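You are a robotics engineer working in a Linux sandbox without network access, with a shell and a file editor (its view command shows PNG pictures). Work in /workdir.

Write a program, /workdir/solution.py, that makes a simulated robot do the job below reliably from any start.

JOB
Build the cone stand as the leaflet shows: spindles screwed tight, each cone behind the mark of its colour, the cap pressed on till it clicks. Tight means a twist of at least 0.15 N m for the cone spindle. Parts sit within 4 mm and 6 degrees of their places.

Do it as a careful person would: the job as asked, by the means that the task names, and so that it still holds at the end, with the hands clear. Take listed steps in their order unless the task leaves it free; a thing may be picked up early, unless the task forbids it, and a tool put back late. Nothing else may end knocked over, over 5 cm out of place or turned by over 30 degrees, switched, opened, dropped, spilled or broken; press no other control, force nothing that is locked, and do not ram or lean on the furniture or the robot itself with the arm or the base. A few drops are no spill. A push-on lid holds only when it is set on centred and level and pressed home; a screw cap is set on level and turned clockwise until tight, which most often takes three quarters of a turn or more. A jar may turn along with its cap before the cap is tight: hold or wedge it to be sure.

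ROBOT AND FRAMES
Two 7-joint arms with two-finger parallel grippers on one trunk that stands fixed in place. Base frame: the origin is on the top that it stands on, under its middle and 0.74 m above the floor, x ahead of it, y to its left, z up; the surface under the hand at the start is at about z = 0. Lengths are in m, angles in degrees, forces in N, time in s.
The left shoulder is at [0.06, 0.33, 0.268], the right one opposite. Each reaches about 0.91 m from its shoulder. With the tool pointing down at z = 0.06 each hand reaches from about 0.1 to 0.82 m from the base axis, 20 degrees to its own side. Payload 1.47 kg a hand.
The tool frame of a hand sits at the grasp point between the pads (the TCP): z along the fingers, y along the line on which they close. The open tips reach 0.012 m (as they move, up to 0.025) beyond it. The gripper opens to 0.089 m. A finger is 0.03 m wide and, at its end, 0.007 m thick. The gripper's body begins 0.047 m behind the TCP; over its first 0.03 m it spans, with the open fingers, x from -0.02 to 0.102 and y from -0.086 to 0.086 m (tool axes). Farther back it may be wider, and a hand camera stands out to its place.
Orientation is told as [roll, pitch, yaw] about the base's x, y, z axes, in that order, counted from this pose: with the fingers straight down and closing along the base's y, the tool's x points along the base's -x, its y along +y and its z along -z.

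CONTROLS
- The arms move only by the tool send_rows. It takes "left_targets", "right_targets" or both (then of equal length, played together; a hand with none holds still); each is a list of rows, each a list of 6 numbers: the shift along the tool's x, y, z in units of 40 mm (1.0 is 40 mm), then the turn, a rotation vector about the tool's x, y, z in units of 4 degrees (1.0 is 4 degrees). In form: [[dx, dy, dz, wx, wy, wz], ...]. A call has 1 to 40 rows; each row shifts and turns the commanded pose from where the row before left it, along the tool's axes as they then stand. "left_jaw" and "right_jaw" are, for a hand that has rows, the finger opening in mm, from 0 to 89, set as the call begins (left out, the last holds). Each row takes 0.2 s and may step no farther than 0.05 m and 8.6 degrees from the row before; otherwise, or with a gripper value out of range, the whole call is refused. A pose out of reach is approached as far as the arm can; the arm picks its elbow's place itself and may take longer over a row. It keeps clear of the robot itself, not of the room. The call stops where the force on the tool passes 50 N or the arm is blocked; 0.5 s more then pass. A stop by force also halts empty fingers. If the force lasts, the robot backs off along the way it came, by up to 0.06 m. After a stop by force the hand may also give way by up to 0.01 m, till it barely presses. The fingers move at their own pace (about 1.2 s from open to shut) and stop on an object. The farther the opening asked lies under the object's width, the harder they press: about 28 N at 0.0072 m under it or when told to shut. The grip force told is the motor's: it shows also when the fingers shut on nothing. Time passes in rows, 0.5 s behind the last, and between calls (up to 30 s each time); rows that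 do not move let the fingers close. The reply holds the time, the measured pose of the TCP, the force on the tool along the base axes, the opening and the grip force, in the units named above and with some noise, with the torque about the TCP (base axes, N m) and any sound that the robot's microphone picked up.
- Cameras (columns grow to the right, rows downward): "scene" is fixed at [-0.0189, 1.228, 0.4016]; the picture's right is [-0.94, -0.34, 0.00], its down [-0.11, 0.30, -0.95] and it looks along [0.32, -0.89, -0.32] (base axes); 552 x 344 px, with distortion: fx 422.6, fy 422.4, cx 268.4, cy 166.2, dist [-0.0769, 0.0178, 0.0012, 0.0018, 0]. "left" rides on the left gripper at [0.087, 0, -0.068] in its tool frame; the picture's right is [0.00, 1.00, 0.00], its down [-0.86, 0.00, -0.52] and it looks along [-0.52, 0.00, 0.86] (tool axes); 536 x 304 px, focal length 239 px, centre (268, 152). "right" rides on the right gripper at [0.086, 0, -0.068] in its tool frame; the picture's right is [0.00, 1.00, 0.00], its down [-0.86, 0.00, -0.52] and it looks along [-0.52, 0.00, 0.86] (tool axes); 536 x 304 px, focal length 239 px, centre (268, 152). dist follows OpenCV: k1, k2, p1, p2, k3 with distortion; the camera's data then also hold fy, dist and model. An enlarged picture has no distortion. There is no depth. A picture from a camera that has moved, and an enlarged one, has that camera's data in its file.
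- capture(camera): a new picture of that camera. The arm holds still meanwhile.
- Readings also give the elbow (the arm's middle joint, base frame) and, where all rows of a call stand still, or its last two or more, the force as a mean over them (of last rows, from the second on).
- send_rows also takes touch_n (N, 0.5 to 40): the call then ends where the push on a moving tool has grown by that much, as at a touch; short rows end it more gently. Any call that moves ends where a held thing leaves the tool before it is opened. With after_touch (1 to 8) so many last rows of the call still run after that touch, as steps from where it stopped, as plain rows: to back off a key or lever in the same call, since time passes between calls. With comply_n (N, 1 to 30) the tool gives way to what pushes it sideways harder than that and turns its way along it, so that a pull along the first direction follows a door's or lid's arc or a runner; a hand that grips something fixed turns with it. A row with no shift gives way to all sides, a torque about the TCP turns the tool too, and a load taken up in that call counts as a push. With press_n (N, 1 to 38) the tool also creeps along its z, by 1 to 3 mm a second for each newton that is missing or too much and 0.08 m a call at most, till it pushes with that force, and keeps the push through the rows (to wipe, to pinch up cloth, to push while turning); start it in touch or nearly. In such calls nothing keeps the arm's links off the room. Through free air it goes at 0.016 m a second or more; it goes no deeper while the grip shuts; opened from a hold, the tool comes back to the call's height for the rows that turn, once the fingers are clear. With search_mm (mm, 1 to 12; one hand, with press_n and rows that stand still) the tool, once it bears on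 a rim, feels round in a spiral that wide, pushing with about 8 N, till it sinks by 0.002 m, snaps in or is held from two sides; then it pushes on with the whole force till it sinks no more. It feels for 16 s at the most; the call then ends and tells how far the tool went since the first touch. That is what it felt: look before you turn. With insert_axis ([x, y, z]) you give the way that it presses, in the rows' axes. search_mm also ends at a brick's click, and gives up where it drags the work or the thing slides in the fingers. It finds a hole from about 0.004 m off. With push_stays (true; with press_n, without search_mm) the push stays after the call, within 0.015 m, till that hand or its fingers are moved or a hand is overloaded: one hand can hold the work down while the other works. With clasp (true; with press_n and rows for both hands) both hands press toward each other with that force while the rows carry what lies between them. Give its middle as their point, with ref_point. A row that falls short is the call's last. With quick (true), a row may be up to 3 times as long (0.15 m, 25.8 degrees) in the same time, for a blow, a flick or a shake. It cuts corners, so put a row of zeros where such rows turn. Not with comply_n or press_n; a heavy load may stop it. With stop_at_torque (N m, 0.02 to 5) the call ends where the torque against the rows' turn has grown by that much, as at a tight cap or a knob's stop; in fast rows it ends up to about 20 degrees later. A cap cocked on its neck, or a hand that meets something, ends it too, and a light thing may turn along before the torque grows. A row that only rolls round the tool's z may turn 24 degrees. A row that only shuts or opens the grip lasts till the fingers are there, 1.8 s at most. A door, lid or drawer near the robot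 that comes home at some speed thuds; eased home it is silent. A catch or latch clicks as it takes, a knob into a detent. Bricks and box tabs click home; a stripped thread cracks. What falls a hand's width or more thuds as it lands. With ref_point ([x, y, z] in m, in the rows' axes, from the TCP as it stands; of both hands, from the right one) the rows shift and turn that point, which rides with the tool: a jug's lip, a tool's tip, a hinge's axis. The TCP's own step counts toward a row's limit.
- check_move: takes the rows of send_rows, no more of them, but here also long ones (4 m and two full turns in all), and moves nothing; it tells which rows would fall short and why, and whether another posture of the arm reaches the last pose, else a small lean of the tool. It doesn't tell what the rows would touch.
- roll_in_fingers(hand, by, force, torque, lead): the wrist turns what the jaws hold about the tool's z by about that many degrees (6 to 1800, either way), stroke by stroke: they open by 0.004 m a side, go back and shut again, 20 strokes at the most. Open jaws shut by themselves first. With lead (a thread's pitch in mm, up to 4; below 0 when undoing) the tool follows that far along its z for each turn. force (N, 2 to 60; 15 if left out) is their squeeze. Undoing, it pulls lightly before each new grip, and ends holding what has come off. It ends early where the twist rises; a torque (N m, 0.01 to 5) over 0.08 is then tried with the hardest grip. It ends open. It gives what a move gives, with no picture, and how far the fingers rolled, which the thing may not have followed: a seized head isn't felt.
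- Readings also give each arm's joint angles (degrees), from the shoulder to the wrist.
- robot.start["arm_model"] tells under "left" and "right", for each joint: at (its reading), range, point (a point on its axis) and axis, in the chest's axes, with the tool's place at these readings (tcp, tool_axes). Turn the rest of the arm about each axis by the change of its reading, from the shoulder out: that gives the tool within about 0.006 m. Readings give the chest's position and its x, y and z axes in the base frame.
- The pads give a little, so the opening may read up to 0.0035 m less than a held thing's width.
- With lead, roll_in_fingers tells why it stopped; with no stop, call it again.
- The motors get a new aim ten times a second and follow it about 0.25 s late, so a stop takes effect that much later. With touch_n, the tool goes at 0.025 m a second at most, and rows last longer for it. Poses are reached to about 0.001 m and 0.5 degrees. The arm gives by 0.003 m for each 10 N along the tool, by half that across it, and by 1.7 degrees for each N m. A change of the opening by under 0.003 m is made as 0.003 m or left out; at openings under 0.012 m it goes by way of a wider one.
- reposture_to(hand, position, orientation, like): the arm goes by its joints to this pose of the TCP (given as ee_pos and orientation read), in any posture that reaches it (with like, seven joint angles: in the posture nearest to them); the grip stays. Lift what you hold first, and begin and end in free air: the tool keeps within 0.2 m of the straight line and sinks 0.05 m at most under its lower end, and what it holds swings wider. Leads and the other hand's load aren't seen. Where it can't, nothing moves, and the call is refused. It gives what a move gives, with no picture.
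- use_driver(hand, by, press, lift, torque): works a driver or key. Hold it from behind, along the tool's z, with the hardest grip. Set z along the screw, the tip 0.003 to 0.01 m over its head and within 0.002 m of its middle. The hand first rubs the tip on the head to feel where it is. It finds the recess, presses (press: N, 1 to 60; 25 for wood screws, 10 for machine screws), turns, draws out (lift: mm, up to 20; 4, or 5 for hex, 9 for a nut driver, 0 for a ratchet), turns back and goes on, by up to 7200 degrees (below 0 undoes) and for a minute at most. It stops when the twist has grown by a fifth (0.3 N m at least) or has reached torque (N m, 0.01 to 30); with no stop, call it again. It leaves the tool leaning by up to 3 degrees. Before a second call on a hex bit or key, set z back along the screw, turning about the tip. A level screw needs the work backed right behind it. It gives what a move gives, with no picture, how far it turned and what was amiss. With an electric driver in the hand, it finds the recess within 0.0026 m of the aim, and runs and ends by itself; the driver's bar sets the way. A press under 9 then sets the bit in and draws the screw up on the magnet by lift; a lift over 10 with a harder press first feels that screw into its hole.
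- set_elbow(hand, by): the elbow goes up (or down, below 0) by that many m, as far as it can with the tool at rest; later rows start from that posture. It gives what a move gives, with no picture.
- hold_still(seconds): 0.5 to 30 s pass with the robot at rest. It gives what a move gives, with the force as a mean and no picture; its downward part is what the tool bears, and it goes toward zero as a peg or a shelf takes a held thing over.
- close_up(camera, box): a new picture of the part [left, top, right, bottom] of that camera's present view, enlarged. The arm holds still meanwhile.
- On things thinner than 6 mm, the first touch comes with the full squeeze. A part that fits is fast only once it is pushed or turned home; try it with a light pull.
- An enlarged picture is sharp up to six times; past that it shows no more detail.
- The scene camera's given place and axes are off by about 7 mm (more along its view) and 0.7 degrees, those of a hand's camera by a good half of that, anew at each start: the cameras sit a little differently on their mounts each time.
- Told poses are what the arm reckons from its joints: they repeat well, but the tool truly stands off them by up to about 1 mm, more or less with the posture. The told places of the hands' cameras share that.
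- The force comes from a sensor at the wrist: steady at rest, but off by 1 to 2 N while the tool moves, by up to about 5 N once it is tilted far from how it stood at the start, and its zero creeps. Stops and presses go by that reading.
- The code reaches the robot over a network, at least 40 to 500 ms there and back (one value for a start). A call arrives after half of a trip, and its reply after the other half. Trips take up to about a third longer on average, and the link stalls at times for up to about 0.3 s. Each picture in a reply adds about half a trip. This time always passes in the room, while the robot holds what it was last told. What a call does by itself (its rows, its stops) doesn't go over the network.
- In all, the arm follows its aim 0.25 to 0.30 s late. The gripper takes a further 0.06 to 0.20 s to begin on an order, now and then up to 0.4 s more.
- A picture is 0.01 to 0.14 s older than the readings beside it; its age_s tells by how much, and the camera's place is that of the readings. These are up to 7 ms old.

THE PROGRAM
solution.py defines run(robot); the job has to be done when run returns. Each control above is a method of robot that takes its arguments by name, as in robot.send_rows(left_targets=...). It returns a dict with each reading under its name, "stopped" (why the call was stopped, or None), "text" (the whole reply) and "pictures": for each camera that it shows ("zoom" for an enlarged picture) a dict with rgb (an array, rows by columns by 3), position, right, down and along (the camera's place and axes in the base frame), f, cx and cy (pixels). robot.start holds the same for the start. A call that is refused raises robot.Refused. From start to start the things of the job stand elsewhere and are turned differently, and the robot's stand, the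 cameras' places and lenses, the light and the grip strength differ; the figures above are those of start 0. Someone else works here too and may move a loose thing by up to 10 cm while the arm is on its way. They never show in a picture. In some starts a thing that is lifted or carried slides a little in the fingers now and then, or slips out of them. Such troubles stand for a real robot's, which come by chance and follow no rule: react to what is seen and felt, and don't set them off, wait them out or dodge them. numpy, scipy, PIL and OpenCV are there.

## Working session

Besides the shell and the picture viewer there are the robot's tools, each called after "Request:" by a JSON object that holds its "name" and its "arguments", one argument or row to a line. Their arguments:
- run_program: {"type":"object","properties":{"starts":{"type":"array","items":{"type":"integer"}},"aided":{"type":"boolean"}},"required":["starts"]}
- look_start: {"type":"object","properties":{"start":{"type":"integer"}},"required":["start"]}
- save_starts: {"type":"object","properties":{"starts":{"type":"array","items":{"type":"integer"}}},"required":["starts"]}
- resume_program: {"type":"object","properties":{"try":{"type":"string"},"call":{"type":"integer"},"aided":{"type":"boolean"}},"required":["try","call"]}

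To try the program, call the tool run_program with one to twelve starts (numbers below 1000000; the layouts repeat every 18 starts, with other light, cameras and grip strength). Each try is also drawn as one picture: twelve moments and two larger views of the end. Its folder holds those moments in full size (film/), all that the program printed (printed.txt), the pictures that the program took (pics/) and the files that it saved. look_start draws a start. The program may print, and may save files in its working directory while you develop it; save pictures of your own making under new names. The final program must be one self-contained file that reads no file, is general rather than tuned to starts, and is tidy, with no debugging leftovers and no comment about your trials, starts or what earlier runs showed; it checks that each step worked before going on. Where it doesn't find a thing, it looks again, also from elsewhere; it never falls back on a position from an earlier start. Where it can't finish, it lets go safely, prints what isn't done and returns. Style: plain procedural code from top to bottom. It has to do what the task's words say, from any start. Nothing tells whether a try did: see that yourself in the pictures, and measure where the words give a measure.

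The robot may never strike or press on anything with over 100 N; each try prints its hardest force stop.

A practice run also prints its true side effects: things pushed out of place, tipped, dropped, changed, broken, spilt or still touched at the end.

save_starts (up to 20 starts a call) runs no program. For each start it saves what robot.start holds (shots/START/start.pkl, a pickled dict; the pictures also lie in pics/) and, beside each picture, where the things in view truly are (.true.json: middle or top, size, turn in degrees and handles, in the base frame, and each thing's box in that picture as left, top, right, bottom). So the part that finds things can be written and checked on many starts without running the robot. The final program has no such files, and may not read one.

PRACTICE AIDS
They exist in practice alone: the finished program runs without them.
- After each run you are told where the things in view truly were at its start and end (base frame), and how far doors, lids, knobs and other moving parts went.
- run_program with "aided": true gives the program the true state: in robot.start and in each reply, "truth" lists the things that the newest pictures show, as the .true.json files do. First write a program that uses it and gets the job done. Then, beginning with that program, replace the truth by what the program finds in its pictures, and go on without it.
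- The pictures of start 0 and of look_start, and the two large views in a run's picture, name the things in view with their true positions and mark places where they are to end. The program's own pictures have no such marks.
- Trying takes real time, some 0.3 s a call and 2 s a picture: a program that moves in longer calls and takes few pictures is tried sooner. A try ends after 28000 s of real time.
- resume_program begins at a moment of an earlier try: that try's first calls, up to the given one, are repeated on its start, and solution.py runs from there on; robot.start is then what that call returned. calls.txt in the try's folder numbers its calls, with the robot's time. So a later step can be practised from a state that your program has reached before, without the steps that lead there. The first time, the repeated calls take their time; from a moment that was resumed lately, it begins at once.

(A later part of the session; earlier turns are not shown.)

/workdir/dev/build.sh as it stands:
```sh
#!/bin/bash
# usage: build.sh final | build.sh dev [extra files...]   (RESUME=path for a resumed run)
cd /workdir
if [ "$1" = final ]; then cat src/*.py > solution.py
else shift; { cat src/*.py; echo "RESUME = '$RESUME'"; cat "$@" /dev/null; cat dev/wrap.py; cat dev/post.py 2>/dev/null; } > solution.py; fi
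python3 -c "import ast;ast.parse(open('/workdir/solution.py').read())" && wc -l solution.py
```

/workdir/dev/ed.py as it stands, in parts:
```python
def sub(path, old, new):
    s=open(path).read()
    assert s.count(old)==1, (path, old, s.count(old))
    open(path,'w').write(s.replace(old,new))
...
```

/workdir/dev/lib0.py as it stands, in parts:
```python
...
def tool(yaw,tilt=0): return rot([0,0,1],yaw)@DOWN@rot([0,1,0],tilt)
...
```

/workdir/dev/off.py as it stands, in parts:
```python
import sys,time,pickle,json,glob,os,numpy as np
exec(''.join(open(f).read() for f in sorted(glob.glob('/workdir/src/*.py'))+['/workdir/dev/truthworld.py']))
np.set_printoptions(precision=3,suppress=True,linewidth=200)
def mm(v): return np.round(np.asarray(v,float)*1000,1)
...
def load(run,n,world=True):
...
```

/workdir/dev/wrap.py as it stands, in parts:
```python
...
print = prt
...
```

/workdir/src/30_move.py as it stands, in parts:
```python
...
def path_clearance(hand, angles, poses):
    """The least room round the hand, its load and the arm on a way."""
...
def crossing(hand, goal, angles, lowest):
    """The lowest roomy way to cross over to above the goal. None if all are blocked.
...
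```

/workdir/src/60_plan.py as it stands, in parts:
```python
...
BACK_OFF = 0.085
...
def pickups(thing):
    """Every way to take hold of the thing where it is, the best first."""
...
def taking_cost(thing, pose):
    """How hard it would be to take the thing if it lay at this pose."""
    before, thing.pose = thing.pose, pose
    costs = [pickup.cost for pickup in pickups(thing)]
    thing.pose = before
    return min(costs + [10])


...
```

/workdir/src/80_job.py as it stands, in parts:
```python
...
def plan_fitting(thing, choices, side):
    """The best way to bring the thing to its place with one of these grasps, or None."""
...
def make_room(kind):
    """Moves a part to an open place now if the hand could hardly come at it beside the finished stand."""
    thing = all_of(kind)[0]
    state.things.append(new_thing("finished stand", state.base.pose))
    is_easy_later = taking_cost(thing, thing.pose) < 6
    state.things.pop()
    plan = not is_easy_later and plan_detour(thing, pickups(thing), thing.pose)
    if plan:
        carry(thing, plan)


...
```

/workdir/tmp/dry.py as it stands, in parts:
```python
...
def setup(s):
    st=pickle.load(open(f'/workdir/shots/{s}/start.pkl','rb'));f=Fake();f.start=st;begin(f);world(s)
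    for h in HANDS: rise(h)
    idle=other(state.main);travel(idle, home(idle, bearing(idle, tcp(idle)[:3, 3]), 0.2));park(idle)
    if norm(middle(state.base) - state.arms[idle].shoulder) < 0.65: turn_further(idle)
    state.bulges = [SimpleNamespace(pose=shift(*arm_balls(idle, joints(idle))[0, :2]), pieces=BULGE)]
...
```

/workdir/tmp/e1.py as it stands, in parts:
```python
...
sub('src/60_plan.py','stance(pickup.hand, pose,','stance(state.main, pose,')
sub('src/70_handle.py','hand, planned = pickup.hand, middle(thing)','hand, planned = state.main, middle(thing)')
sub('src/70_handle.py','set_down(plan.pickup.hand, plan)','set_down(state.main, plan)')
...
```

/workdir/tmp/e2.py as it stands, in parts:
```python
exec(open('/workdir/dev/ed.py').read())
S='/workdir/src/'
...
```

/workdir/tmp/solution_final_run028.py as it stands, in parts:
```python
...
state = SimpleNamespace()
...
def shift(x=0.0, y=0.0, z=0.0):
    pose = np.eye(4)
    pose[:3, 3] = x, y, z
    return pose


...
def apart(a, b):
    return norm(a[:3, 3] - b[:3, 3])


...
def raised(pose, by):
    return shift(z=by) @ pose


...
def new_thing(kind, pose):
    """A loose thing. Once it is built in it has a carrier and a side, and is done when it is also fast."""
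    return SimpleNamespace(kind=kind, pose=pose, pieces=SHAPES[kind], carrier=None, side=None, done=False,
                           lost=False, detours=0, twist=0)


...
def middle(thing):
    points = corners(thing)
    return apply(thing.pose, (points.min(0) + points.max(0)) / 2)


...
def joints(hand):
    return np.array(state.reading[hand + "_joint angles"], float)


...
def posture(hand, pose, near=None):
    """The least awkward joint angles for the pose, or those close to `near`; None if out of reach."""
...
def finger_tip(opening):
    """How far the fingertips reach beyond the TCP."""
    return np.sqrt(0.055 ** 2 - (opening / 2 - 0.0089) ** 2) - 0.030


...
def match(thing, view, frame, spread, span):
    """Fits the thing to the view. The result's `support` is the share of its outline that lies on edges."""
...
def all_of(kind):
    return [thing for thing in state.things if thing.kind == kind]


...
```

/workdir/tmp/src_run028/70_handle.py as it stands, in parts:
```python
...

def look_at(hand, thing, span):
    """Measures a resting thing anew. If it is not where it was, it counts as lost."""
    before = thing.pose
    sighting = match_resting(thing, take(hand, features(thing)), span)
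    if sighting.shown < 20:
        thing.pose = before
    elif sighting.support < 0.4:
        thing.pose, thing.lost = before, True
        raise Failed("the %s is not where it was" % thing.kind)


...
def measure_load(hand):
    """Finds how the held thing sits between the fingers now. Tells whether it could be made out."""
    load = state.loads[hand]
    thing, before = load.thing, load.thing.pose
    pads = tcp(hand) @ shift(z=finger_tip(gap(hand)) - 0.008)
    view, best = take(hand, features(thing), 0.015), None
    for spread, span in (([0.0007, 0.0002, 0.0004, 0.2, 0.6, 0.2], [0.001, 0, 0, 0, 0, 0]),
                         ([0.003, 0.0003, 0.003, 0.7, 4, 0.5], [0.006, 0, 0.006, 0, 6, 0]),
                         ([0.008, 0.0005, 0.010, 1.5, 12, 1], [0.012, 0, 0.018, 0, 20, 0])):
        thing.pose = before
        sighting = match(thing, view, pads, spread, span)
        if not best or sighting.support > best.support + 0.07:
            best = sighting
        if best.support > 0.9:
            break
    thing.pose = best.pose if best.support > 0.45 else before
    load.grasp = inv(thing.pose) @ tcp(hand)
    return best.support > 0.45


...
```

```bash
cd /workdir && cat > tmp/ih2.py <<'E'
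exec(open('/workdir/dev/off.py').read())
cases=pickle.load(open('tmp/ih_cases.pkl','rb'))
S=(([0.0007, 0.0002, 0.0004, 0.2, 0.6, 0.2], [0.001, 0, 0, 0, 0, 0]),
   ([0.003, 0.0003, 0.003, 0.7, 4, 0.5], [0.006, 0, 0.006, 0, 6, 0]),
   ([0.008, 0.0005, 0.010, 1.5, 12, 1], [0.012, 0, 0.018, 0, 20, 0]))
def measure(thing,view,pads,extra):
    before,best=thing.pose,None
    for spread,span,drop in [(*s,0) for s in S]+([(*S[2],extra)] if extra else []):
        thing.pose=raised(before,-drop)
        sg=match(thing,view,pads,spread,span)
        if not best or sg.support>best.support+.07: best=sg
        if best.support>.9: break
    thing.pose=before
    return best
kinds=sys.argv[1].split(',')
for run,n,kind,sup in [c for c in cases if c[2] in kinds][::int(sys.argv[2])]:
    v=load(run,n);k,grasp=v.d['load']
    pose=v.tool@inv(grasp)
    thing=min([t for t in state.things if t.kind==k],key=lambda t:apart(t.pose,pose));thing.pose=pose
    pads=v.tool@shift(z=finger_tip(v.d['gap'])-.008)
    ref=measure(thing,v,pads,0);ref2=measure(thing,v,pads,.025)
    out=f'{run} {n} {kind} ref {ref.support:.2f} dz {mm((ref.pose-pose)[2,3])} | x {ref2.support:.2f} d {mm(apart(ref.pose,ref2.pose))}'
    for up in (.024,.034):
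        thing.pose=raised(ref.pose,up)
        a=measure(thing,v,pads,0);b=measure(thing,v,pads,.025)
        out+=f' || {a.support:.2f} {mm(apart(a.pose,ref.pose))} / {b.support:.2f} {mm(apart(b.pose,ref.pose))}'
    print(out,flush=True)
E
timeout 560 python tmp/ih2.py "upper pole,lower pole" 4
```

```text
(23, 100) 75 lower pole ref 0.80 dz 0.2 | x 0.80 d 0.0 || 0.80 24.0 / 0.80 24.0 || 0.83 34.1 / 0.83 34.1
(23, 104) 122 lower pole ref 0.91 dz -1.5 | x 0.91 d 0.0 || 0.78 24.0 / 0.99 2.9 || 0.76 34.0 / 0.99 2.5
(23, 106) 135 lower pole ref 0.94 dz -0.2 | x 0.94 d 0.0 || 0.54 24.2 / 0.96 1.9 || 0.39 31.3 / 0.96 0.9
(23, 90) 130 lower pole ref 0.99 dz -3.7 | x 0.99 d 0.0 || 0.89 23.3 / 0.99 0.6 || 0.85 14.1 / 0.97 0.1
(23, 98) 108 lower pole ref 0.84 dz -0.0 | x 0.84 d 0.0 || 0.81 24.0 / 0.81 24.0 || 0.81 34.0 / 0.81 34.0
(24, 109) 100 lower pole ref 0.87 dz 0.1 | x 0.87 d 0.0 || 0.91 13.3 / 0.91 13.3 || 0.82 34.0 / 0.89 8.5
(24, 115) 69 lower pole ref 0.93 dz -0.2 | x 0.93 d 0.0 || 0.77 24.0 / 0.93 0.5 || 0.82 34.0 / 0.91 10.1
(24, 116) 69 lower pole ref 0.87 dz -0.1 | x 0.87 d 0.0 || 0.76 24.0 / 0.88 0.4 || 0.80 34.0 / 0.91 10.3
(24, 118) 70 lower pole ref 0.88 dz -0.0 | x 0.88 d 0.0 || 0.80 24.0 / 0.91 1.5 || 0.80 34.0 / 0.89 7.4
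(24, 123) 69 lower pole ref 0.79 dz 0.1 | x 0.79 d 0.0 || 0.78 24.0 / 0.78 24.0 || 0.82 34.0 / 0.82 34.0
(24, 125) 63 lower pole ref 0.96 dz -3.7 | x 0.96 d 0.0 || 0.81 24.0 / 0.97 0.7 || 0.78 34.0 / 0.78 34.0
(26, 115) 73 lower pole ref 0.95 dz -0.2 | x 0.95 d 0.0 || 0.77 24.0 / 0.96 0.4 || 0.82 34.0 / 0.82 34.0
(26, 121) 81 lower pole ref 0.86 dz -0.0 | x 0.86 d 0.0 || 0.73 24.0 / 0.85 0.4 || 0.75 34.0 / 0.75 34.0
(26, 129) 80 lower pole ref 0.85 dz -0.6 | x 0.85 d 0.0 || 0.82 24.0 / 0.82 24.0 || 0.80 34.0 / 0.80 34.0
(26, 132) 70 lower pole ref 0.86 dz -0.4 | x 0.86 d 0.0 || 0.79 24.0 / 0.91 0.4 || 0.82 34.0 / 0.89 10.1
(26, 136) 73 lower pole ref 0.94 dz -1.7 | x 0.94 d 0.0 || 0.77 24.0 / 0.94 1.0 || 0.80 34.0 / 0.88 11.0
(26, 140) 79 lower pole ref 0.96 dz -4.1 | x 0.96 d 0.0 || 0.81 24.0 / 0.97 0.6 || 0.80 34.0 / 0.80 34.0
(27, 144) 62 lower pole ref 0.96 dz -4.2 | x 0.96 d 0.0 || 0.83 24.0 / 0.97 0.9 || 0.87 43.1 / 0.96 0.4
(27, 145) 107 lower pole ref 0.98 dz -3.8 | x 0.98 d 0.0 || 0.96 0.8 / 0.96 0.8 || 0.94 1.6 / 0.94 1.6
(27, 147) 79 upper pole ref 0.91 dz -0.4 | x 0.91 d 0.0 || 0.89 0.4 / 0.89 0.4 || 0.59 18.0 / 0.89 3.9
(27, 151) 150 upper pole ref 0.84 dz -4.4 | x 0.84 d 0.0 || 0.88 0.4 / 0.88 0.4 || 0.76 10.2 / 0.87 0.7
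(27, 153) 112 upper pole ref 0.81 dz -16.1 | x 0.81 d 0.0 || 0.53 10.6 / 0.81 0.4 || 0.59 30.5 / 0.80 0.1
(27, 154) 156 upper pole ref 0.84 dz -0.1 | x 0.84 d 0.0 || 0.60 15.6 / 0.89 1.7 || 0.55 34.1 / 0.89 1.5
(27, 159) 102 upper pole ref 0.94 dz -1.4 | x 0.94 d 0.0 || 0.90 2.6 / 0.90 2.6 || 0.80 4.6 / 0.95 0.2
```

```bash
cd /workdir && cat dev/ed.py && cat > tmp/e41.py <<'E'
exec(open('/workdir/dev/ed.py').read())
sub('src/70_handle.py','''    for spread, span in (([0.0007, 0.0002, 0.0004, 0.2, 0.6, 0.2], [0.001, 0, 0, 0, 0, 0]),
                         ([0.003, 0.0003, 0.003, 0.7, 4, 0.5], [0.006, 0, 0.006, 0, 6, 0]),
                         ([0.008, 0.0005, 0.010, 1.5, 12, 1], [0.012, 0, 0.018, 0, 20, 0])):
        thing.pose = before
''','''    for sunk, spread, span in SLIDES[:4 if thing.kind.endswith("pole") else 3]:
        thing.pose = raised(before, -sunk)
''')
sub('src/70_handle.py','''def look_at(hand, thing, span):''','''# Ever wider searches for a held thing: how far it may have sunk, its spread about that, and the span to try.
SLIDES = ((0, [0.0007, 0.0002, 0.0004, 0.2, 0.6, 0.2], [0.001, 0, 0, 0, 0, 0]),
          (0, [0.003, 0.0003, 0.003, 0.7, 4, 0.5], [0.006, 0, 0.006, 0, 6, 0]),
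          (0, [0.008, 0.0005, 0.010, 1.5, 12, 1], [0.012, 0, 0.018, 0, 20, 0]),
          (0.025, [0.008, 0.0005, 0.010, 1.5, 12, 1], [0.012, 0, 0.018, 0, 20, 0]))


def look_at(hand, thing, span):''')
E
python tmp/e41.py; sed -n 1,12p src/70_handle.py;  cat tmp/dryA.txt tmp/dryB.txt | grep -v narrow | grep -v "knurl tilt 30" | cut -c1-130
```

```text
def sub(path, old, new):
    s=open(path).read()
    assert s.count(old)==1, (path, old, s.count(old))
    open(path,'w').write(s.replace(old,new))
def cut(path, start, end, new):
    s=open(path).read()
    i=s.index(start); j=s.index(end,i) if end else len(s)
    open(path,'w').write(s[:i]+new+s[j:])
# ---------------------------------------------------------------- taking and setting down

# Ever wider searches for a held thing: how far it may have sunk, its spread about that, and the span to try.
SLIDES = ((0, [0.0007, 0.0002, 0.0004, 0.2, 0.6, 0.2], [0.001, 0, 0, 0, 0, 0]),
          (0, [0.003, 0.0003, 0.003, 0.7, 4, 0.5], [0.006, 0, 0.006, 0, 6, 0]),
          (0, [0.008, 0.0005, 0.010, 1.5, 12, 1], [0.012, 0, 0.018, 0, 20, 0]),
          (0.025, [0.008, 0.0005, 0.010, 1.5, 12, 1], [0.012, 0, 0.018, 0, 20, 0]))


def look_at(hand, thing, span):
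    """Measures a resting thing anew. If it is not where it was, it counts as lost."""
    before = thing.pose
layout 0 idle at [ 135.5 -536.7  650. ]
   end [135.5 536.7 650. ] time 58
layout 1 idle at [ 135.2 -536.7  650. ]
   pick spindle tilt -65 cost 5.9 [ 153.   36. -106.  152.   11.   54.  110.]
   end [135.2 536.7 650. ] time 61
layout 2 idle at [ 135.2 -536.6  650. ]
   end [135.2 536.8 650. ] time 49
layout 3 idle at [ 135.3 -536.6  650. ]
   pick spindle tilt -55 cost 3.4 [137.  41. -85. 140.  12.  65. 120.]
   end [135.3 536.8 650. ] time 58
layout 4 idle at [ 135.3 -536.7  650. ]
   end [135.3 536.7 650. ] time 66
layout 17 idle at [ 135.  -536.8  650. ]
   pick spindle tilt -65 cost 3.0 [ -2. -33.  65. 158.   3.  47. 105.]
   pick bar tilt 10 cost 4.9 [  72.  -13.    1.  154. -167.  -44.   54.]
   end [135.  536.6 650. ] time 64
layout 10 idle at [280.  329.9 650. ]
   pick spindle tilt -55 cost 3.0 [-117.   39.   92.  152.   -1.   37.  -99.]
   pick spindle tilt 75 cost 3.7 [  3.  20.  -3. 110.  15.  65.  33.]
   detour spindle 94 [ 441.8 -299.3] 5.7
   pick spindle tilt -65 cost 2.5 [ -88.   24.   69.  130.    4.   56. -120.]
   end [ 135.2 -536.8  650. ] time 77
layout 9 idle at [ 135.1 -536.7  650. ]
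   pick spindle tilt -90 cost 1.7 [ 39. -41.  -0. 172.  -3.  45.  30.]
   detour spindle 94 [230.5 702.2] 5.7
   pick spindle tilt -65 cost 2.4 [ 16.  24. -60. 125.  -6.  56. 120.]
   end [135.1 536.7 650. ] time 69
layout 11 idle at [ 135.2 -536.6  650. ]
   pick spindle tilt -65 cost 2.8 [ 42. -40.  54. 167.   4.  48. 102.]
   end [135.2 536.8 650. ] time 64
```

```bash
cd /workdir && cat > tmp/tc.py <<'E'
exec(open('/workdir/tmp/dry.py').read().split('for s in eval')[0])
for s in eval(sys.argv[1]):
    setup(s);o=f'{s}'
    for kind in ('bar','cap'):
        t=all_of(kind)[0]
        a=taking_cost(t,t.pose)
        state.things.append(new_thing("finished stand", state.base.pose));b=taking_cost(t,t.pose);p=pickups(t);state.things.pop()
        o+=f' | {kind} {mm(middle(t))[:2]} now {a:.1f} later {b:.1f} {p[0].angles.round() if p else None}'
    print(o,flush=True)
E
timeout 570 python tmp/tc.py "range(18)"; cat tmp/dryA.txt tmp/dryB.txt | grep -v narrow | grep -v "knurl tilt 30" | grep -v "pick spindle" | cut -c1-130
```

```text
0 | bar [231.  37.] now 0.4 later 0.4 [ 64. -14.  -4. 153.  -2.  41.  48.] | cap [160. 202.] now 0.7 later 1.0 [ 48. -12.   1. 152.   2.  70.   2.]
1 | bar [376.  93.] now 0.3 later 0.3 [ 25.  -4.  12. 142.   1.  42.  39.] | cap [109. 260.] now 1.5 later 2.0 [ 71.  -4. -13. 151.  -2.  78.  -0.]
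2 | bar [297. 119.] now 0.3 later 0.3 [ 41. -19.   1. 157.   0.  42.  46.] | cap [120. 240.] now 1.3 later 1.3 [ 42. -13.   3. 155.   4.  74.   3.]
3 | bar [244.  79.] now 0.1 later 0.1 [ 53. -20.   1. 158.   0.  42.   7.] | cap [235. 247.] now 1.4 later 1.8 [ 36.  13.  -1. 129.  -5.  83.  -4.]
4 | bar [305.  39.] now 0.1 later 0.1 [ 43.  -6.   7. 145.   1.  41.  12.] | cap [185. 227.] now 1.6 later 1.9 [ 82. -14.  -4. 157. -20.  71. -18.]
5 | bar [239.  30.] now 0.5 later 0.5 [ 63. -12.  -3. 151.  -1.  41. -66.] | cap [ 69. 237.] now 1.3 later 1.3 [ 84. -15.  -3. 157.   0.  75.   2.]
6 | bar [210.  86.] now 0.4 later 0.4 [ 58. -26.   1. 163.   1.  43. -66.] | cap [190. 264.] now 1.6 later 1.6 [ 48. -20.   0. 159. -10.  70. -14.]
7 | bar [288.  95.] now 0.6 later 0.6 [ 51. -17.  -5. 155.  -2.  42.  82.] | cap [117. 251.] now 1.3 later 1.3 [ 51. -14.  -1. 157.   1.  75.   2.]
8 | bar [ 186. -532.] now 1.4 later 1.5 [-80. -29.  -1. 165.  22.  55.  51.] | cap [ 109. -258.] now 2.4 later 2.4 [ 66.  -6.  15. 153.  -5.  78.  -6.]
9 | bar [140.  26.] now 0.3 later 0.3 [ 75. -19.   1. 158.   0.  42. -54.] | cap [198. 157.] now 0.5 later 0.5 [ 53. -29.  -1. 162.  -1.  56.  -3.]
10 | bar [ 596. -335.] now 0.3 later 0.3 [ -1.  20.   0. 111.  -0.  49. -56.] | cap [ 288. -386.] now 0.4 later 0.4 [-12. -25.  -1. 160.  -1.  55.   0.]
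11 | bar [442. 149.] now 3.5 later 3.5 [ 39.   4.  -7. 131. -11.  50. -57.] | cap [147. 213.] now 1.6 later 1.6 [ 77. -11.   5. 153. -12.  73. -14.]
12 | bar [362. 122.] now 0.3 later 0.3 [ 40.  -9.  -5. 148.  -1.  41.  53.] | cap [149. 218.] now 1.1 later 1.1 [ 52. -16.   2. 155.  -0.  71.  -2.]
13 | bar [159.  88.] now 0.1 later 0.5 [ 70. -20.   1. 156.  -3.  54. -15.] | cap [292. 234.] now 1.6 later 1.7 [ 23. -22.   2. 157.  -2.  54. -12.]
14 | bar [220.  90.] now 0.4 later 0.4 [ 57. -26.  -0. 162.  -0.  43.  68.] | cap [ 80. 227.] now 1.3 later 1.3 [ 80. -13.   2. 155.  -1.  75.  -2.]
15 | bar [247. 142.] now 0.3 later 0.8 [ 37. -22.   1. 158.   9.  52.  36.] | cap [194. 192.] now 1.0 later 1.0 [ 59. -23.  -0. 159.  -9.  63. -18.]
16 | bar [399. 143.] now 0.1 later 0.1 [ 20.  -5.   9. 144.   1.  41.  -6.] | cap [176. 216.] now 0.7 later 1.2 [ 43. -12.  -2. 152.   2.  70.   3.]
17 | bar [ 42. 159.] now 4.3 later 4.9 [  72.  -13.    1.  154. -167.  -44.   54.] | cap [ 82. 230.] now 1.3 later 1.3 [ 70. -13.   2. 156.   2.  75.   2.]
layout 0 idle at [ 135.5 -536.7  650. ]
   end [135.5 536.7 650. ] time 58
layout 1 idle at [ 135.2 -536.7  650. ]
   end [135.2 536.7 650. ] time 61
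layout 2 idle at [ 135.2 -536.6  650. ]
   end [135.2 536.8 650. ] time 49
layout 3 idle at [ 135.3 -536.6  650. ]
   end [135.3 536.8 650. ] time 58
layout 4 idle at [ 135.3 -536.7  650. ]
   end [135.3 536.7 650. ] time 66
layout 5 idle at [ 135.1 -536.7  650. ]
   detour spindle 94 [321.6  70. ] 8.3
   end [135.1 536.7 650. ] time 96
layout 6 idle at [ 135.2 -536.7  650. ]
   end [135.2 536.7 650. ] time 117
layout 7 idle at [ 135. -537.  650.]
   detour spindle 94 [253.3 704.5] 5.3
   end [135.  536.4 650. ] time 114
layout 8 idle at [-85.9 504.2 690.6]
Trouble: no clear way for the right hand.
   detour spindle 94 [121.6 108. ] 5.6
   end [ 135.4 -536.7  650. ] time 126
layout 17 idle at [ 135.  -536.8  650. ]
   pick bar tilt 10 cost 4.9 [  72.  -13.    1.  154. -167.  -44.   54.]
   end [135.  536.6 650. ] time 64
layout 10 idle at [280.  329.9 650. ]
   detour spindle 94 [ 441.8 -299.3] 5.7
   end [ 135.2 -536.8  650. ] time 77
layout 9 idle at [ 135.1 -536.7  650. ]
   detour spindle 94 [230.5 702.2] 5.7
   end [135.1 536.7 650. ] time 69
layout 11 idle at [ 135.2 -536.6  650. ]
   end [135.2 536.8 650. ] time 64
layout 12 idle at [ 135.1 -536.6  650. ]
   detour spindle 94 [282.3 691.5] 5.3
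   detour spindle 94 [269.7 763. ] 7.5
   end [135.1 536.8 650. ] time 134
layout 13 idle at [ 135.3 -536.8  650. ]
   detour spindle 94 [277.3 697.5] 5.6
   shove spindle cost 5.8 [332.4 316.9  31. ] [336.7 192.9  31. ] lean 28 [ 30. -43.  -4. 178. -43.  45. -33.]
   end [135.3 536.6 650. ] time 266
layout 14 idle at [ 135.3 -536.6  650. ]
   end [135.3 536.8 650. ] time 83
```

```bash
cd /workdir && sleep 60; awk '/^layout/{p=($2==8||$2==13||$2==12||$2==5||$2==15||$2==16)} p' tmp/dryA.txt tmp/dryB.txt | cut -c1-130; head -20 tmp/t3.py | cut -c1-200
```

```text
layout 5 idle at [ 135.1 -536.7  650. ]
      narrow 26.6 [232.1 310.9 147.5]
      narrow 23.7 [298.7 347.9 165. ]
      narrow 23.5 [225.  485.  176.4]
   knurl tilt 30 cost 3.6 [-7.4 -6.2 28.8] [ -29.  -38.  -49.  160.   -2.   63. -117.]
   pick spindle tilt 90 cost 6.9 [ 39. -45.  -8. 177. -35.  41. -22.]
   detour spindle 94 [321.6  70. ] 8.3
      narrow 24.8 [278.9 151.8 126.7]
   pick spindle tilt -65 cost 3.1 [  -1.   27.   34.  107.    1.   74. -147.]
   knurl tilt 30 cost 4.5 [ 7.4  6.2 28.8] [-10. -26.  37. 154.   1.  74. 150.]
      narrow 23.6 [225.  485.  315.3]
      narrow 27.4 [226.9 314.7 315.1]
   end [135.1 536.7 650. ] time 96
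layout 8 idle at [-85.9 504.2 690.6]
Trouble: no clear way for the right hand.
      narrow 20.2 [166.4 230.6 265.3]
      narrow 23.8 [ 228.5 -331.9  149.9]
      narrow 27.0 [ 245.  -200.5  166.2]
   knurl tilt 30 cost 3.7 [ 1.7  9.6 28.8] [ -56.   31.   95.  137.   -7.   65. -120.]
   pick spindle tilt -105 cost 0.9 [-13. -34.  -1. 166.   3.  58.  15.]
   detour spindle 94 [121.6 108. ] 5.6
   pick spindle tilt -55 cost 2.8 [   8.   41.   54.  108.    1.   67. -120.]
   knurl tilt 30 cost 3.4 [-9.1 -3.3 28.8] [ 22. -41.  46. 161.   4.  68. 123.]
      narrow 20.6 [225.  -65.  315.3]
      narrow 27.6 [ 225.  -144.2  377.9]
      narrow 23.9 [ 225.  -131.7  380.3]
   end [ 135.4 -536.7  650. ] time 126
layout 12 idle at [ 135.1 -536.6  650. ]
      narrow 22.6 [233.1 366.4 122.5]
   pick spindle tilt -105 cost 0.5 [ 28. -28.   0. 162.  -2.  57.  -6.]
   detour spindle 94 [282.3 691.5] 5.3
   pick spindle tilt -65 cost 2.4 [-133.   27.   55.  119.    3.   59. -120.]
      narrow 26.6 [240.8 620.5  94.6]
      narrow 22.5 [231.8 553.7 143.7]
   knurl tilt 30 cost 3.6 [-4.9 -8.4 28.8] [ -34.  -40.  -52.  161.   -2.   55. -105.]
   pick spindle tilt -120 cost 6.1 [  7.   0.  35. 137. -18.  65. -29.]
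   detour spindle 94 [269.7 763. ] 7.5
      narrow 27.6 [283.4 324.3 216.5]
   pick spindle tilt -65 cost 2.6 [-50. -13. -17. 168.  -0.  -5.  -7.]
      narrow 24.2 [283.3 510.6 169.6]
      narrow 24.4 [227.8 382.5 169.6]
   knurl tilt 30 cost 3.9 [-9.1  3.3 28.8] [  -0.  -31.  -40.  157.   -2.   73. -141.]
      narrow 24.7 [225.  535.  315.3]
      narrow 24.2 [225.  459.7 378.8]
   end [135.1 536.8 650. ] time 134
layout 13 idle at [ 135.3 -536.8  650. ]
   pick spindle tilt -105 cost 1.1 [ 43. -34.   2. 167.  -9.  54. -46.]
   detour spindle 94 [277.3 697.5] 5.6
   pick spindle tilt -65 cost 2.4 [-133.   28.   55.  118.    3.   60. -120.]
   knurl tilt 30 cost 3.6 [-1.7 -9.6 28.8] [ -86.  -40.   -1.  170.   35.   59. -117.]
   shove spindle cost 5.8 [332.4 316.9  31. ] [336.7 192.9  31. ] lean 28 [ 30. -43.  -4. 178. -43.  45. -33.]
   pick spindle tilt -55 cost 3.4 [100.  32. -50. 114.  -0.  76. 140.]
   knurl tilt 30 cost 3.9 [-9.1  3.3 28.8] [  -0.  -31.  -40.  157.   -2.   73. -141.]
      narrow 21.5 [225.  535.  315.3]
      narrow 25.0 [225.  452.9 378.7]
      narrow 26.7 [225.  452.9 378.6]
   end [135.3 536.6 650. ] time 266
exec(open('/workdir/dev/off.py').read())
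def show(p,what):
    k=p.pickup;pose=thing.pose@k.grasp
    print(f'   {thing.kind} {what} {k.hand[0]} cost {k.cost:.1f}/{p.cost:.1f} tilt {k.tilt} slant {lean(pose@DOWN):.0f} roll {np.degrees(np.arcsin(pose[2,1])):.0f} tip {apply(k.grasp,[0,0,.025])[2]*1e
def world(s):
    st=pickle.load(open(f'/workdir/shots/{s}/start.pkl','rb'))
    state.reading=st;state.arms={h:straight_arm(st['arm_model'][h],st['chest position']) for h in HANDS};state.loads=dict.fromkeys(HANDS)
    state.things=truth_things(s);state.base=all_of('base')[0]
    lf=all_of('leaflet')
    if lf: state.things.append(new_thing('backdrop',shift(*lf[0].pose[:2,3])@turn(z=heading(state.base.pose[:,0]))))
    state.main='left' if state.base.pose[1,3]>0 else 'right';state.red_side=1
    state.area=kit_area()
def pick(t,p):
    global thing
    thing=t;state.loads[p.hand]=None
def set_down(h,p):
    show(p,'stand' if lean(p.goal)<5 else 'lie');thing.pose=p.goal;thing.detours+=1
if __name__=='__main__':
  for s in eval(sys.argv[1]):
    world(s)
```

```bash
cd /workdir && sed -i "s#sorted(glob.glob('/workdir/src/\*.py'))#sorted(glob.glob(os.environ.get('SRC','/workdir/src')+'/*.py'))#" dev/off.py && head -2 dev/off.py && (SRC=/workdir/tmp/src_run028 python tmp/dry.py "[13,5,12]" > tmp/dryC.txt 2>&1 &) ; cat > tmp/l8.py <<'E'
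exec(open('/workdir/tmp/dry.py').read().split('for s in eval')[0])
setup(8)
hand='right'
for t in all_of('dish'):
    print(mm(middle(t)))
    ps=pickups(t);pl=plan_fitting(t,ps,1)
    print(len(ps),pl and (pl.cost,pl.pickup.tilt,pl.pickup.angles.round()))
    for p in [pl.pickup]+ps[:5]:
        goal=t.pose@p.grasp@shift(z=-BACK_OFF)
        print(round(p.cost,1),p.tilt,p.angles.round(),mm(goal[:3,3]),bool(crossing(hand,goal,p.angles,goal[2,3])))
    p=pl.pickup;goal=t.pose@p.grasp@shift(z=-BACK_OFF)
    for h in np.arange(goal[2,3],.56,.05):
        last=raised(goal,h-goal[2,3]);e=posture(hand,last,p.angles)
        print('   ',round(h,2),None if e is None else (e.round(),mm(path_clearance(hand,e,last))))
print(joints('right'),joints('left'))
E
python tmp/l8.py
```

```text
import sys,time,pickle,json,glob,os,numpy as np
exec(''.join(open(f).read() for f in sorted(glob.glob(os.environ.get('SRC','/workdir/src')+'/*.py'))+['/workdir/dev/truthworld.py']))
[155. 216.   7.]
53 (np.float64(2.920993937656153), np.int64(-10), array([77., 33.,  1., 89.,  4., 67., 24.]))
0.6 -10 [77. 33.  1. 89.  4. 67. 24.] [166.4 230.6 115.3] True
0.1 0 [ 82.  23.  -2. 106.   1.  51.   7.] [155.  216.  114.4] True
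0.2 0 [ 79.  23.   1. 106.  -1.  51.  29.] [155.  216.  114.4] True
0.2 0 [ 81.  23.  -0. 106.   0.  51.  48.] [155.  216.  114.4] True
0.4 0 [ 82.  23.  -2. 106.   1.  51.  68.] [155.  216.  114.4] True
0.4 10 [ 82.  15.  -1. 121.  -2.  34.  10.] [149.3 198.3 115.3] True
    0.12 (array([77., 33.,  1., 89.,  4., 67., 24.]), np.float64(18.0))
    0.17 (array([78., 30.,  0., 85.,  4., 74., 24.]), np.float64(5.4))
    0.22 (array([75., 28.,  4., 80.,  3., 81., 26.]), np.float64(5.4))
    0.27 (array([76., 28.,  2., 72.,  4., 89., 26.]), np.float64(20.2))
    0.32 (array([78., 30., -1., 61.,  5., 98., 26.]), np.float64(20.4))
    0.37 (array([ 76.,  36.,   2.,  42.,   3., 111.,  27.]), np.float64(20.4))
    0.42 None
    0.47 None
    0.52 None
[399. 136.   7.]
88 (np.float64(2.6242994676021136), np.int64(-20), array([56., 57., -1., 48., -1., 95., -6.]))
0.7 -20 [56. 57. -1. 48. -1. 95. -6.] [417.1 168.6 112.3] False
0.1 0 [ 55.  27.  -1. 100.   1.  53.  -7.] [399.  136.  114.4] True
0.1 0 [ 53.  27.   1. 100.  -1.  53.  14.] [399.  136.  114.4] True
0.1 0 [ 54.  27.   0. 100.  -0.  53. -27.] [399.  136.  114.4] True
0.2 0 [ 54.  27.   0. 100.  -0.  53.  33.] [399.  136.  114.4] True
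0.3 0 [ 53.  27.   1. 100.  -1.  53. -46.] [399.  136.  114.4] True
    0.11 (array([56., 57., -1., 48., -1., 95., -6.]), np.float64(50.0))
    0.16 (array([ 55.,  58.,  -0.,  37.,  -2., 104.,  -6.]), np.float64(50.0))
    0.21 None
    0.26 None
    0.31 None
    0.36 None
    0.41 None
    0.46 None
    0.51 None
[-86.642 -13.385  -1.806 102.672  -0.315  90.804  91.5  ] [-130.   -6.    0.   30.    0.  141.    0.]
```

```bash
cd /workdir && sed -i 's/is_easy_later = taking_cost(thing, thing.pose) < 6/is_easy_later = taking_cost(thing, thing.pose) < 4.2/' src/80_job.py && timeout 500 python tmp/dry.py "[17]" | cut -c1-130; cat tmp/dryC.txt | grep -v narrow| cut -c1-130;  awk '/^layout/{p=($2==15||$2==16)} p' tmp/dryB.txt | grep -v narrow | cut -c1-130
```

```text
layout 17 idle at [ 135.  -536.8  650. ]
   pick bar tilt -20 cost 4.3 [ 30. -55.  37. 172.  43.  80.  24.]
   detour bar 0 [242.  648.3] 4.6
      narrow 26.8 [232.1 310.9 147.5]
      narrow 23.2 [174.4 289.8 143.2]
      narrow 23.2 [174.7 392.6 159.5]
   knurl tilt 30 cost 3.6 [-7.4 -6.2 28.8] [ -29.  -38.  -49.  160.   -2.   63. -117.]
   pick spindle tilt -65 cost 3.0 [ -2. -33.  65. 158.   3.  47. 105.]
      narrow 22.1 [245.9 204.7 107.6]
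      narrow 27.9 [231.8 296.3 143.7]
   knurl tilt 30 cost 3.9 [-9.1  3.3 28.8] [  18.  -49.  -52.  162.  -13.   73. -120.]
      narrow 24.8 [225.  485.  315.3]
      narrow 23.8 [347.7 584.8 184.3]
      narrow 23.2 [225.  413.2 379.5]
   end [135.  536.6 650. ] time 102
layout 15 idle at [ 135.3 -536.6  650. ]
   knurl tilt 30 cost 3.6 [-4.9 -8.4 28.8] [ -34.  -40.  -52.  161.   -2.   56. -105.]
   pick spindle tilt -105 cost 2.2 [ 14. -41.  -1. 170.   8.  59.  38.]
   detour spindle 94 [285.3 691.5] 5.3
   pick spindle tilt -65 cost 2.4 [-132.   27.   55.  119.    4.   59. -120.]
   knurl tilt 30 cost 3.9 [-9.1  3.3 28.8] [  -0.  -31.  -40.  157.   -2.   73. -141.]
   end [135.3 536.8 650. ] time 75
```

```bash
cd /workdir && sleep 240; cat tmp/dryC.txt | grep -v narrow| cut -c1-130;  awk '/^layout/{p=($2==16)} p' tmp/dryB.txt | grep -v narrow | cut -c1-130; ps aux | grep dry.py | head -3
```

```text
layout 13 idle at [ 135.3 -536.8  650. ]
   pick spindle tilt -105 cost 1.1 [ 43. -34.   2. 167.  -9.  54. -46.]
   detour spindle 94 [277.3 697.5] 5.6
   pick spindle tilt -65 cost 2.4 [-133.   28.   55.  118.    3.   60. -120.]
   knurl tilt 30 cost 3.6 [-1.7 -9.6 28.8] [ -86.  -40.   -1.  170.   35.   59. -117.]
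   shove spindle cost 5.8 [332.4 316.9  31. ] [336.7 192.9  31. ] lean 28 [ 30. -43.  -4. 178. -43.  45. -33.]
   pick spindle tilt -55 cost 3.4 [100.  32. -50. 114.  -0.  76. 140.]
   knurl tilt 30 cost 3.9 [-9.1  3.3 28.8] [  -0.  -31.  -40.  157.   -2.   73. -141.]
   end [135.3 536.6 650. ] time 195
layout 5 idle at [ 135.1 -536.7  650. ]
   knurl tilt 30 cost 3.6 [-7.4 -6.2 28.8] [ -29.  -38.  -49.  160.   -2.   63. -117.]
   pick spindle tilt 90 cost 6.9 [ 39. -45.  -8. 177. -35.  41. -22.]
   detour spindle 94 [321.6  70. ] 8.3
   pick spindle tilt -65 cost 3.1 [  -1.   27.   34.  107.    1.   74. -147.]
   knurl tilt 30 cost 3.7 [ 9.1  3.3 28.8] [ -0. -34.  38. 159.   1.  72. 138.]
   end [135.1 536.7 650. ] time 70
layout 12 idle at [ 135.1 -536.6  650. ]
   pick spindle tilt -105 cost 0.5 [ 28. -28.   0. 162.  -2.  57.  -6.]
   detour spindle 94 [282.3 691.5] 5.3
   pick spindle tilt -65 cost 2.4 [-133.   27.   55.  119.    3.   59. -120.]
   knurl tilt 30 cost 3.6 [-4.9 -8.4 28.8] [ -34.  -40.  -52.  161.   -2.   55. -105.]
   pick spindle tilt -120 cost 6.1 [  7.   0.  35. 137. -18.  65. -29.]
   detour spindle 94 [269.7 763. ] 7.5
   pick spindle tilt -65 cost 2.6 [-50. -13. -17. 168.  -0.  -5.  -7.]
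   knurl tilt 30 cost 3.9 [-9.1  3.3 28.8] [  -0.  -31.  -40.  157.   -2.   73. -141.]
   end [135.1 536.8 650. ] time 86
layout 16 idle at [ 135.4 -536.9  650. ]
   pick spindle tilt 90 cost 3.2 [ 22. -42.  -0. 171.  -0.  54.  -2.]
   detour spindle 94 [293.3 692.5] 5.3
   pick spindle tilt -65 cost 2.4 [-129.   27.   53.  118.    5.   59. -120.]
   knurl tilt 30 cost 3.6 [-1.7 -9.6 28.8] [ -83.  -40.   -4.  170.   33.   58. -115.]
   pick spindle tilt -105 cost 2.1 [ 29. -35.   1. 169. -14.  46. -86.]
   detour spindle 94 [293.3 692.5] 5.3
   pick spindle tilt -65 cost 2.4 [-129.   27.   53.  118.    5.   59. -120.]
   knurl tilt 30 cost 3.9 [-9.1  3.3 28.8] [  -0.  -31.  -40.  157.   -2.   73. -141.]
   end [135.4 536.5 650. ] time 147
agent    12449  0.0  0.0   4320  2648 ?        S    15:10   0:00 grep dry.py
```

```bash
cd /workdir && awk 'length>120' src/*.py | wc -l; ls dev/post.py 2>/dev/null; dev/build.sh dev; df -h . | tail -1
```

```text
0
2490 solution.py
/dev/vda        252G   21G   61G  26% /
```

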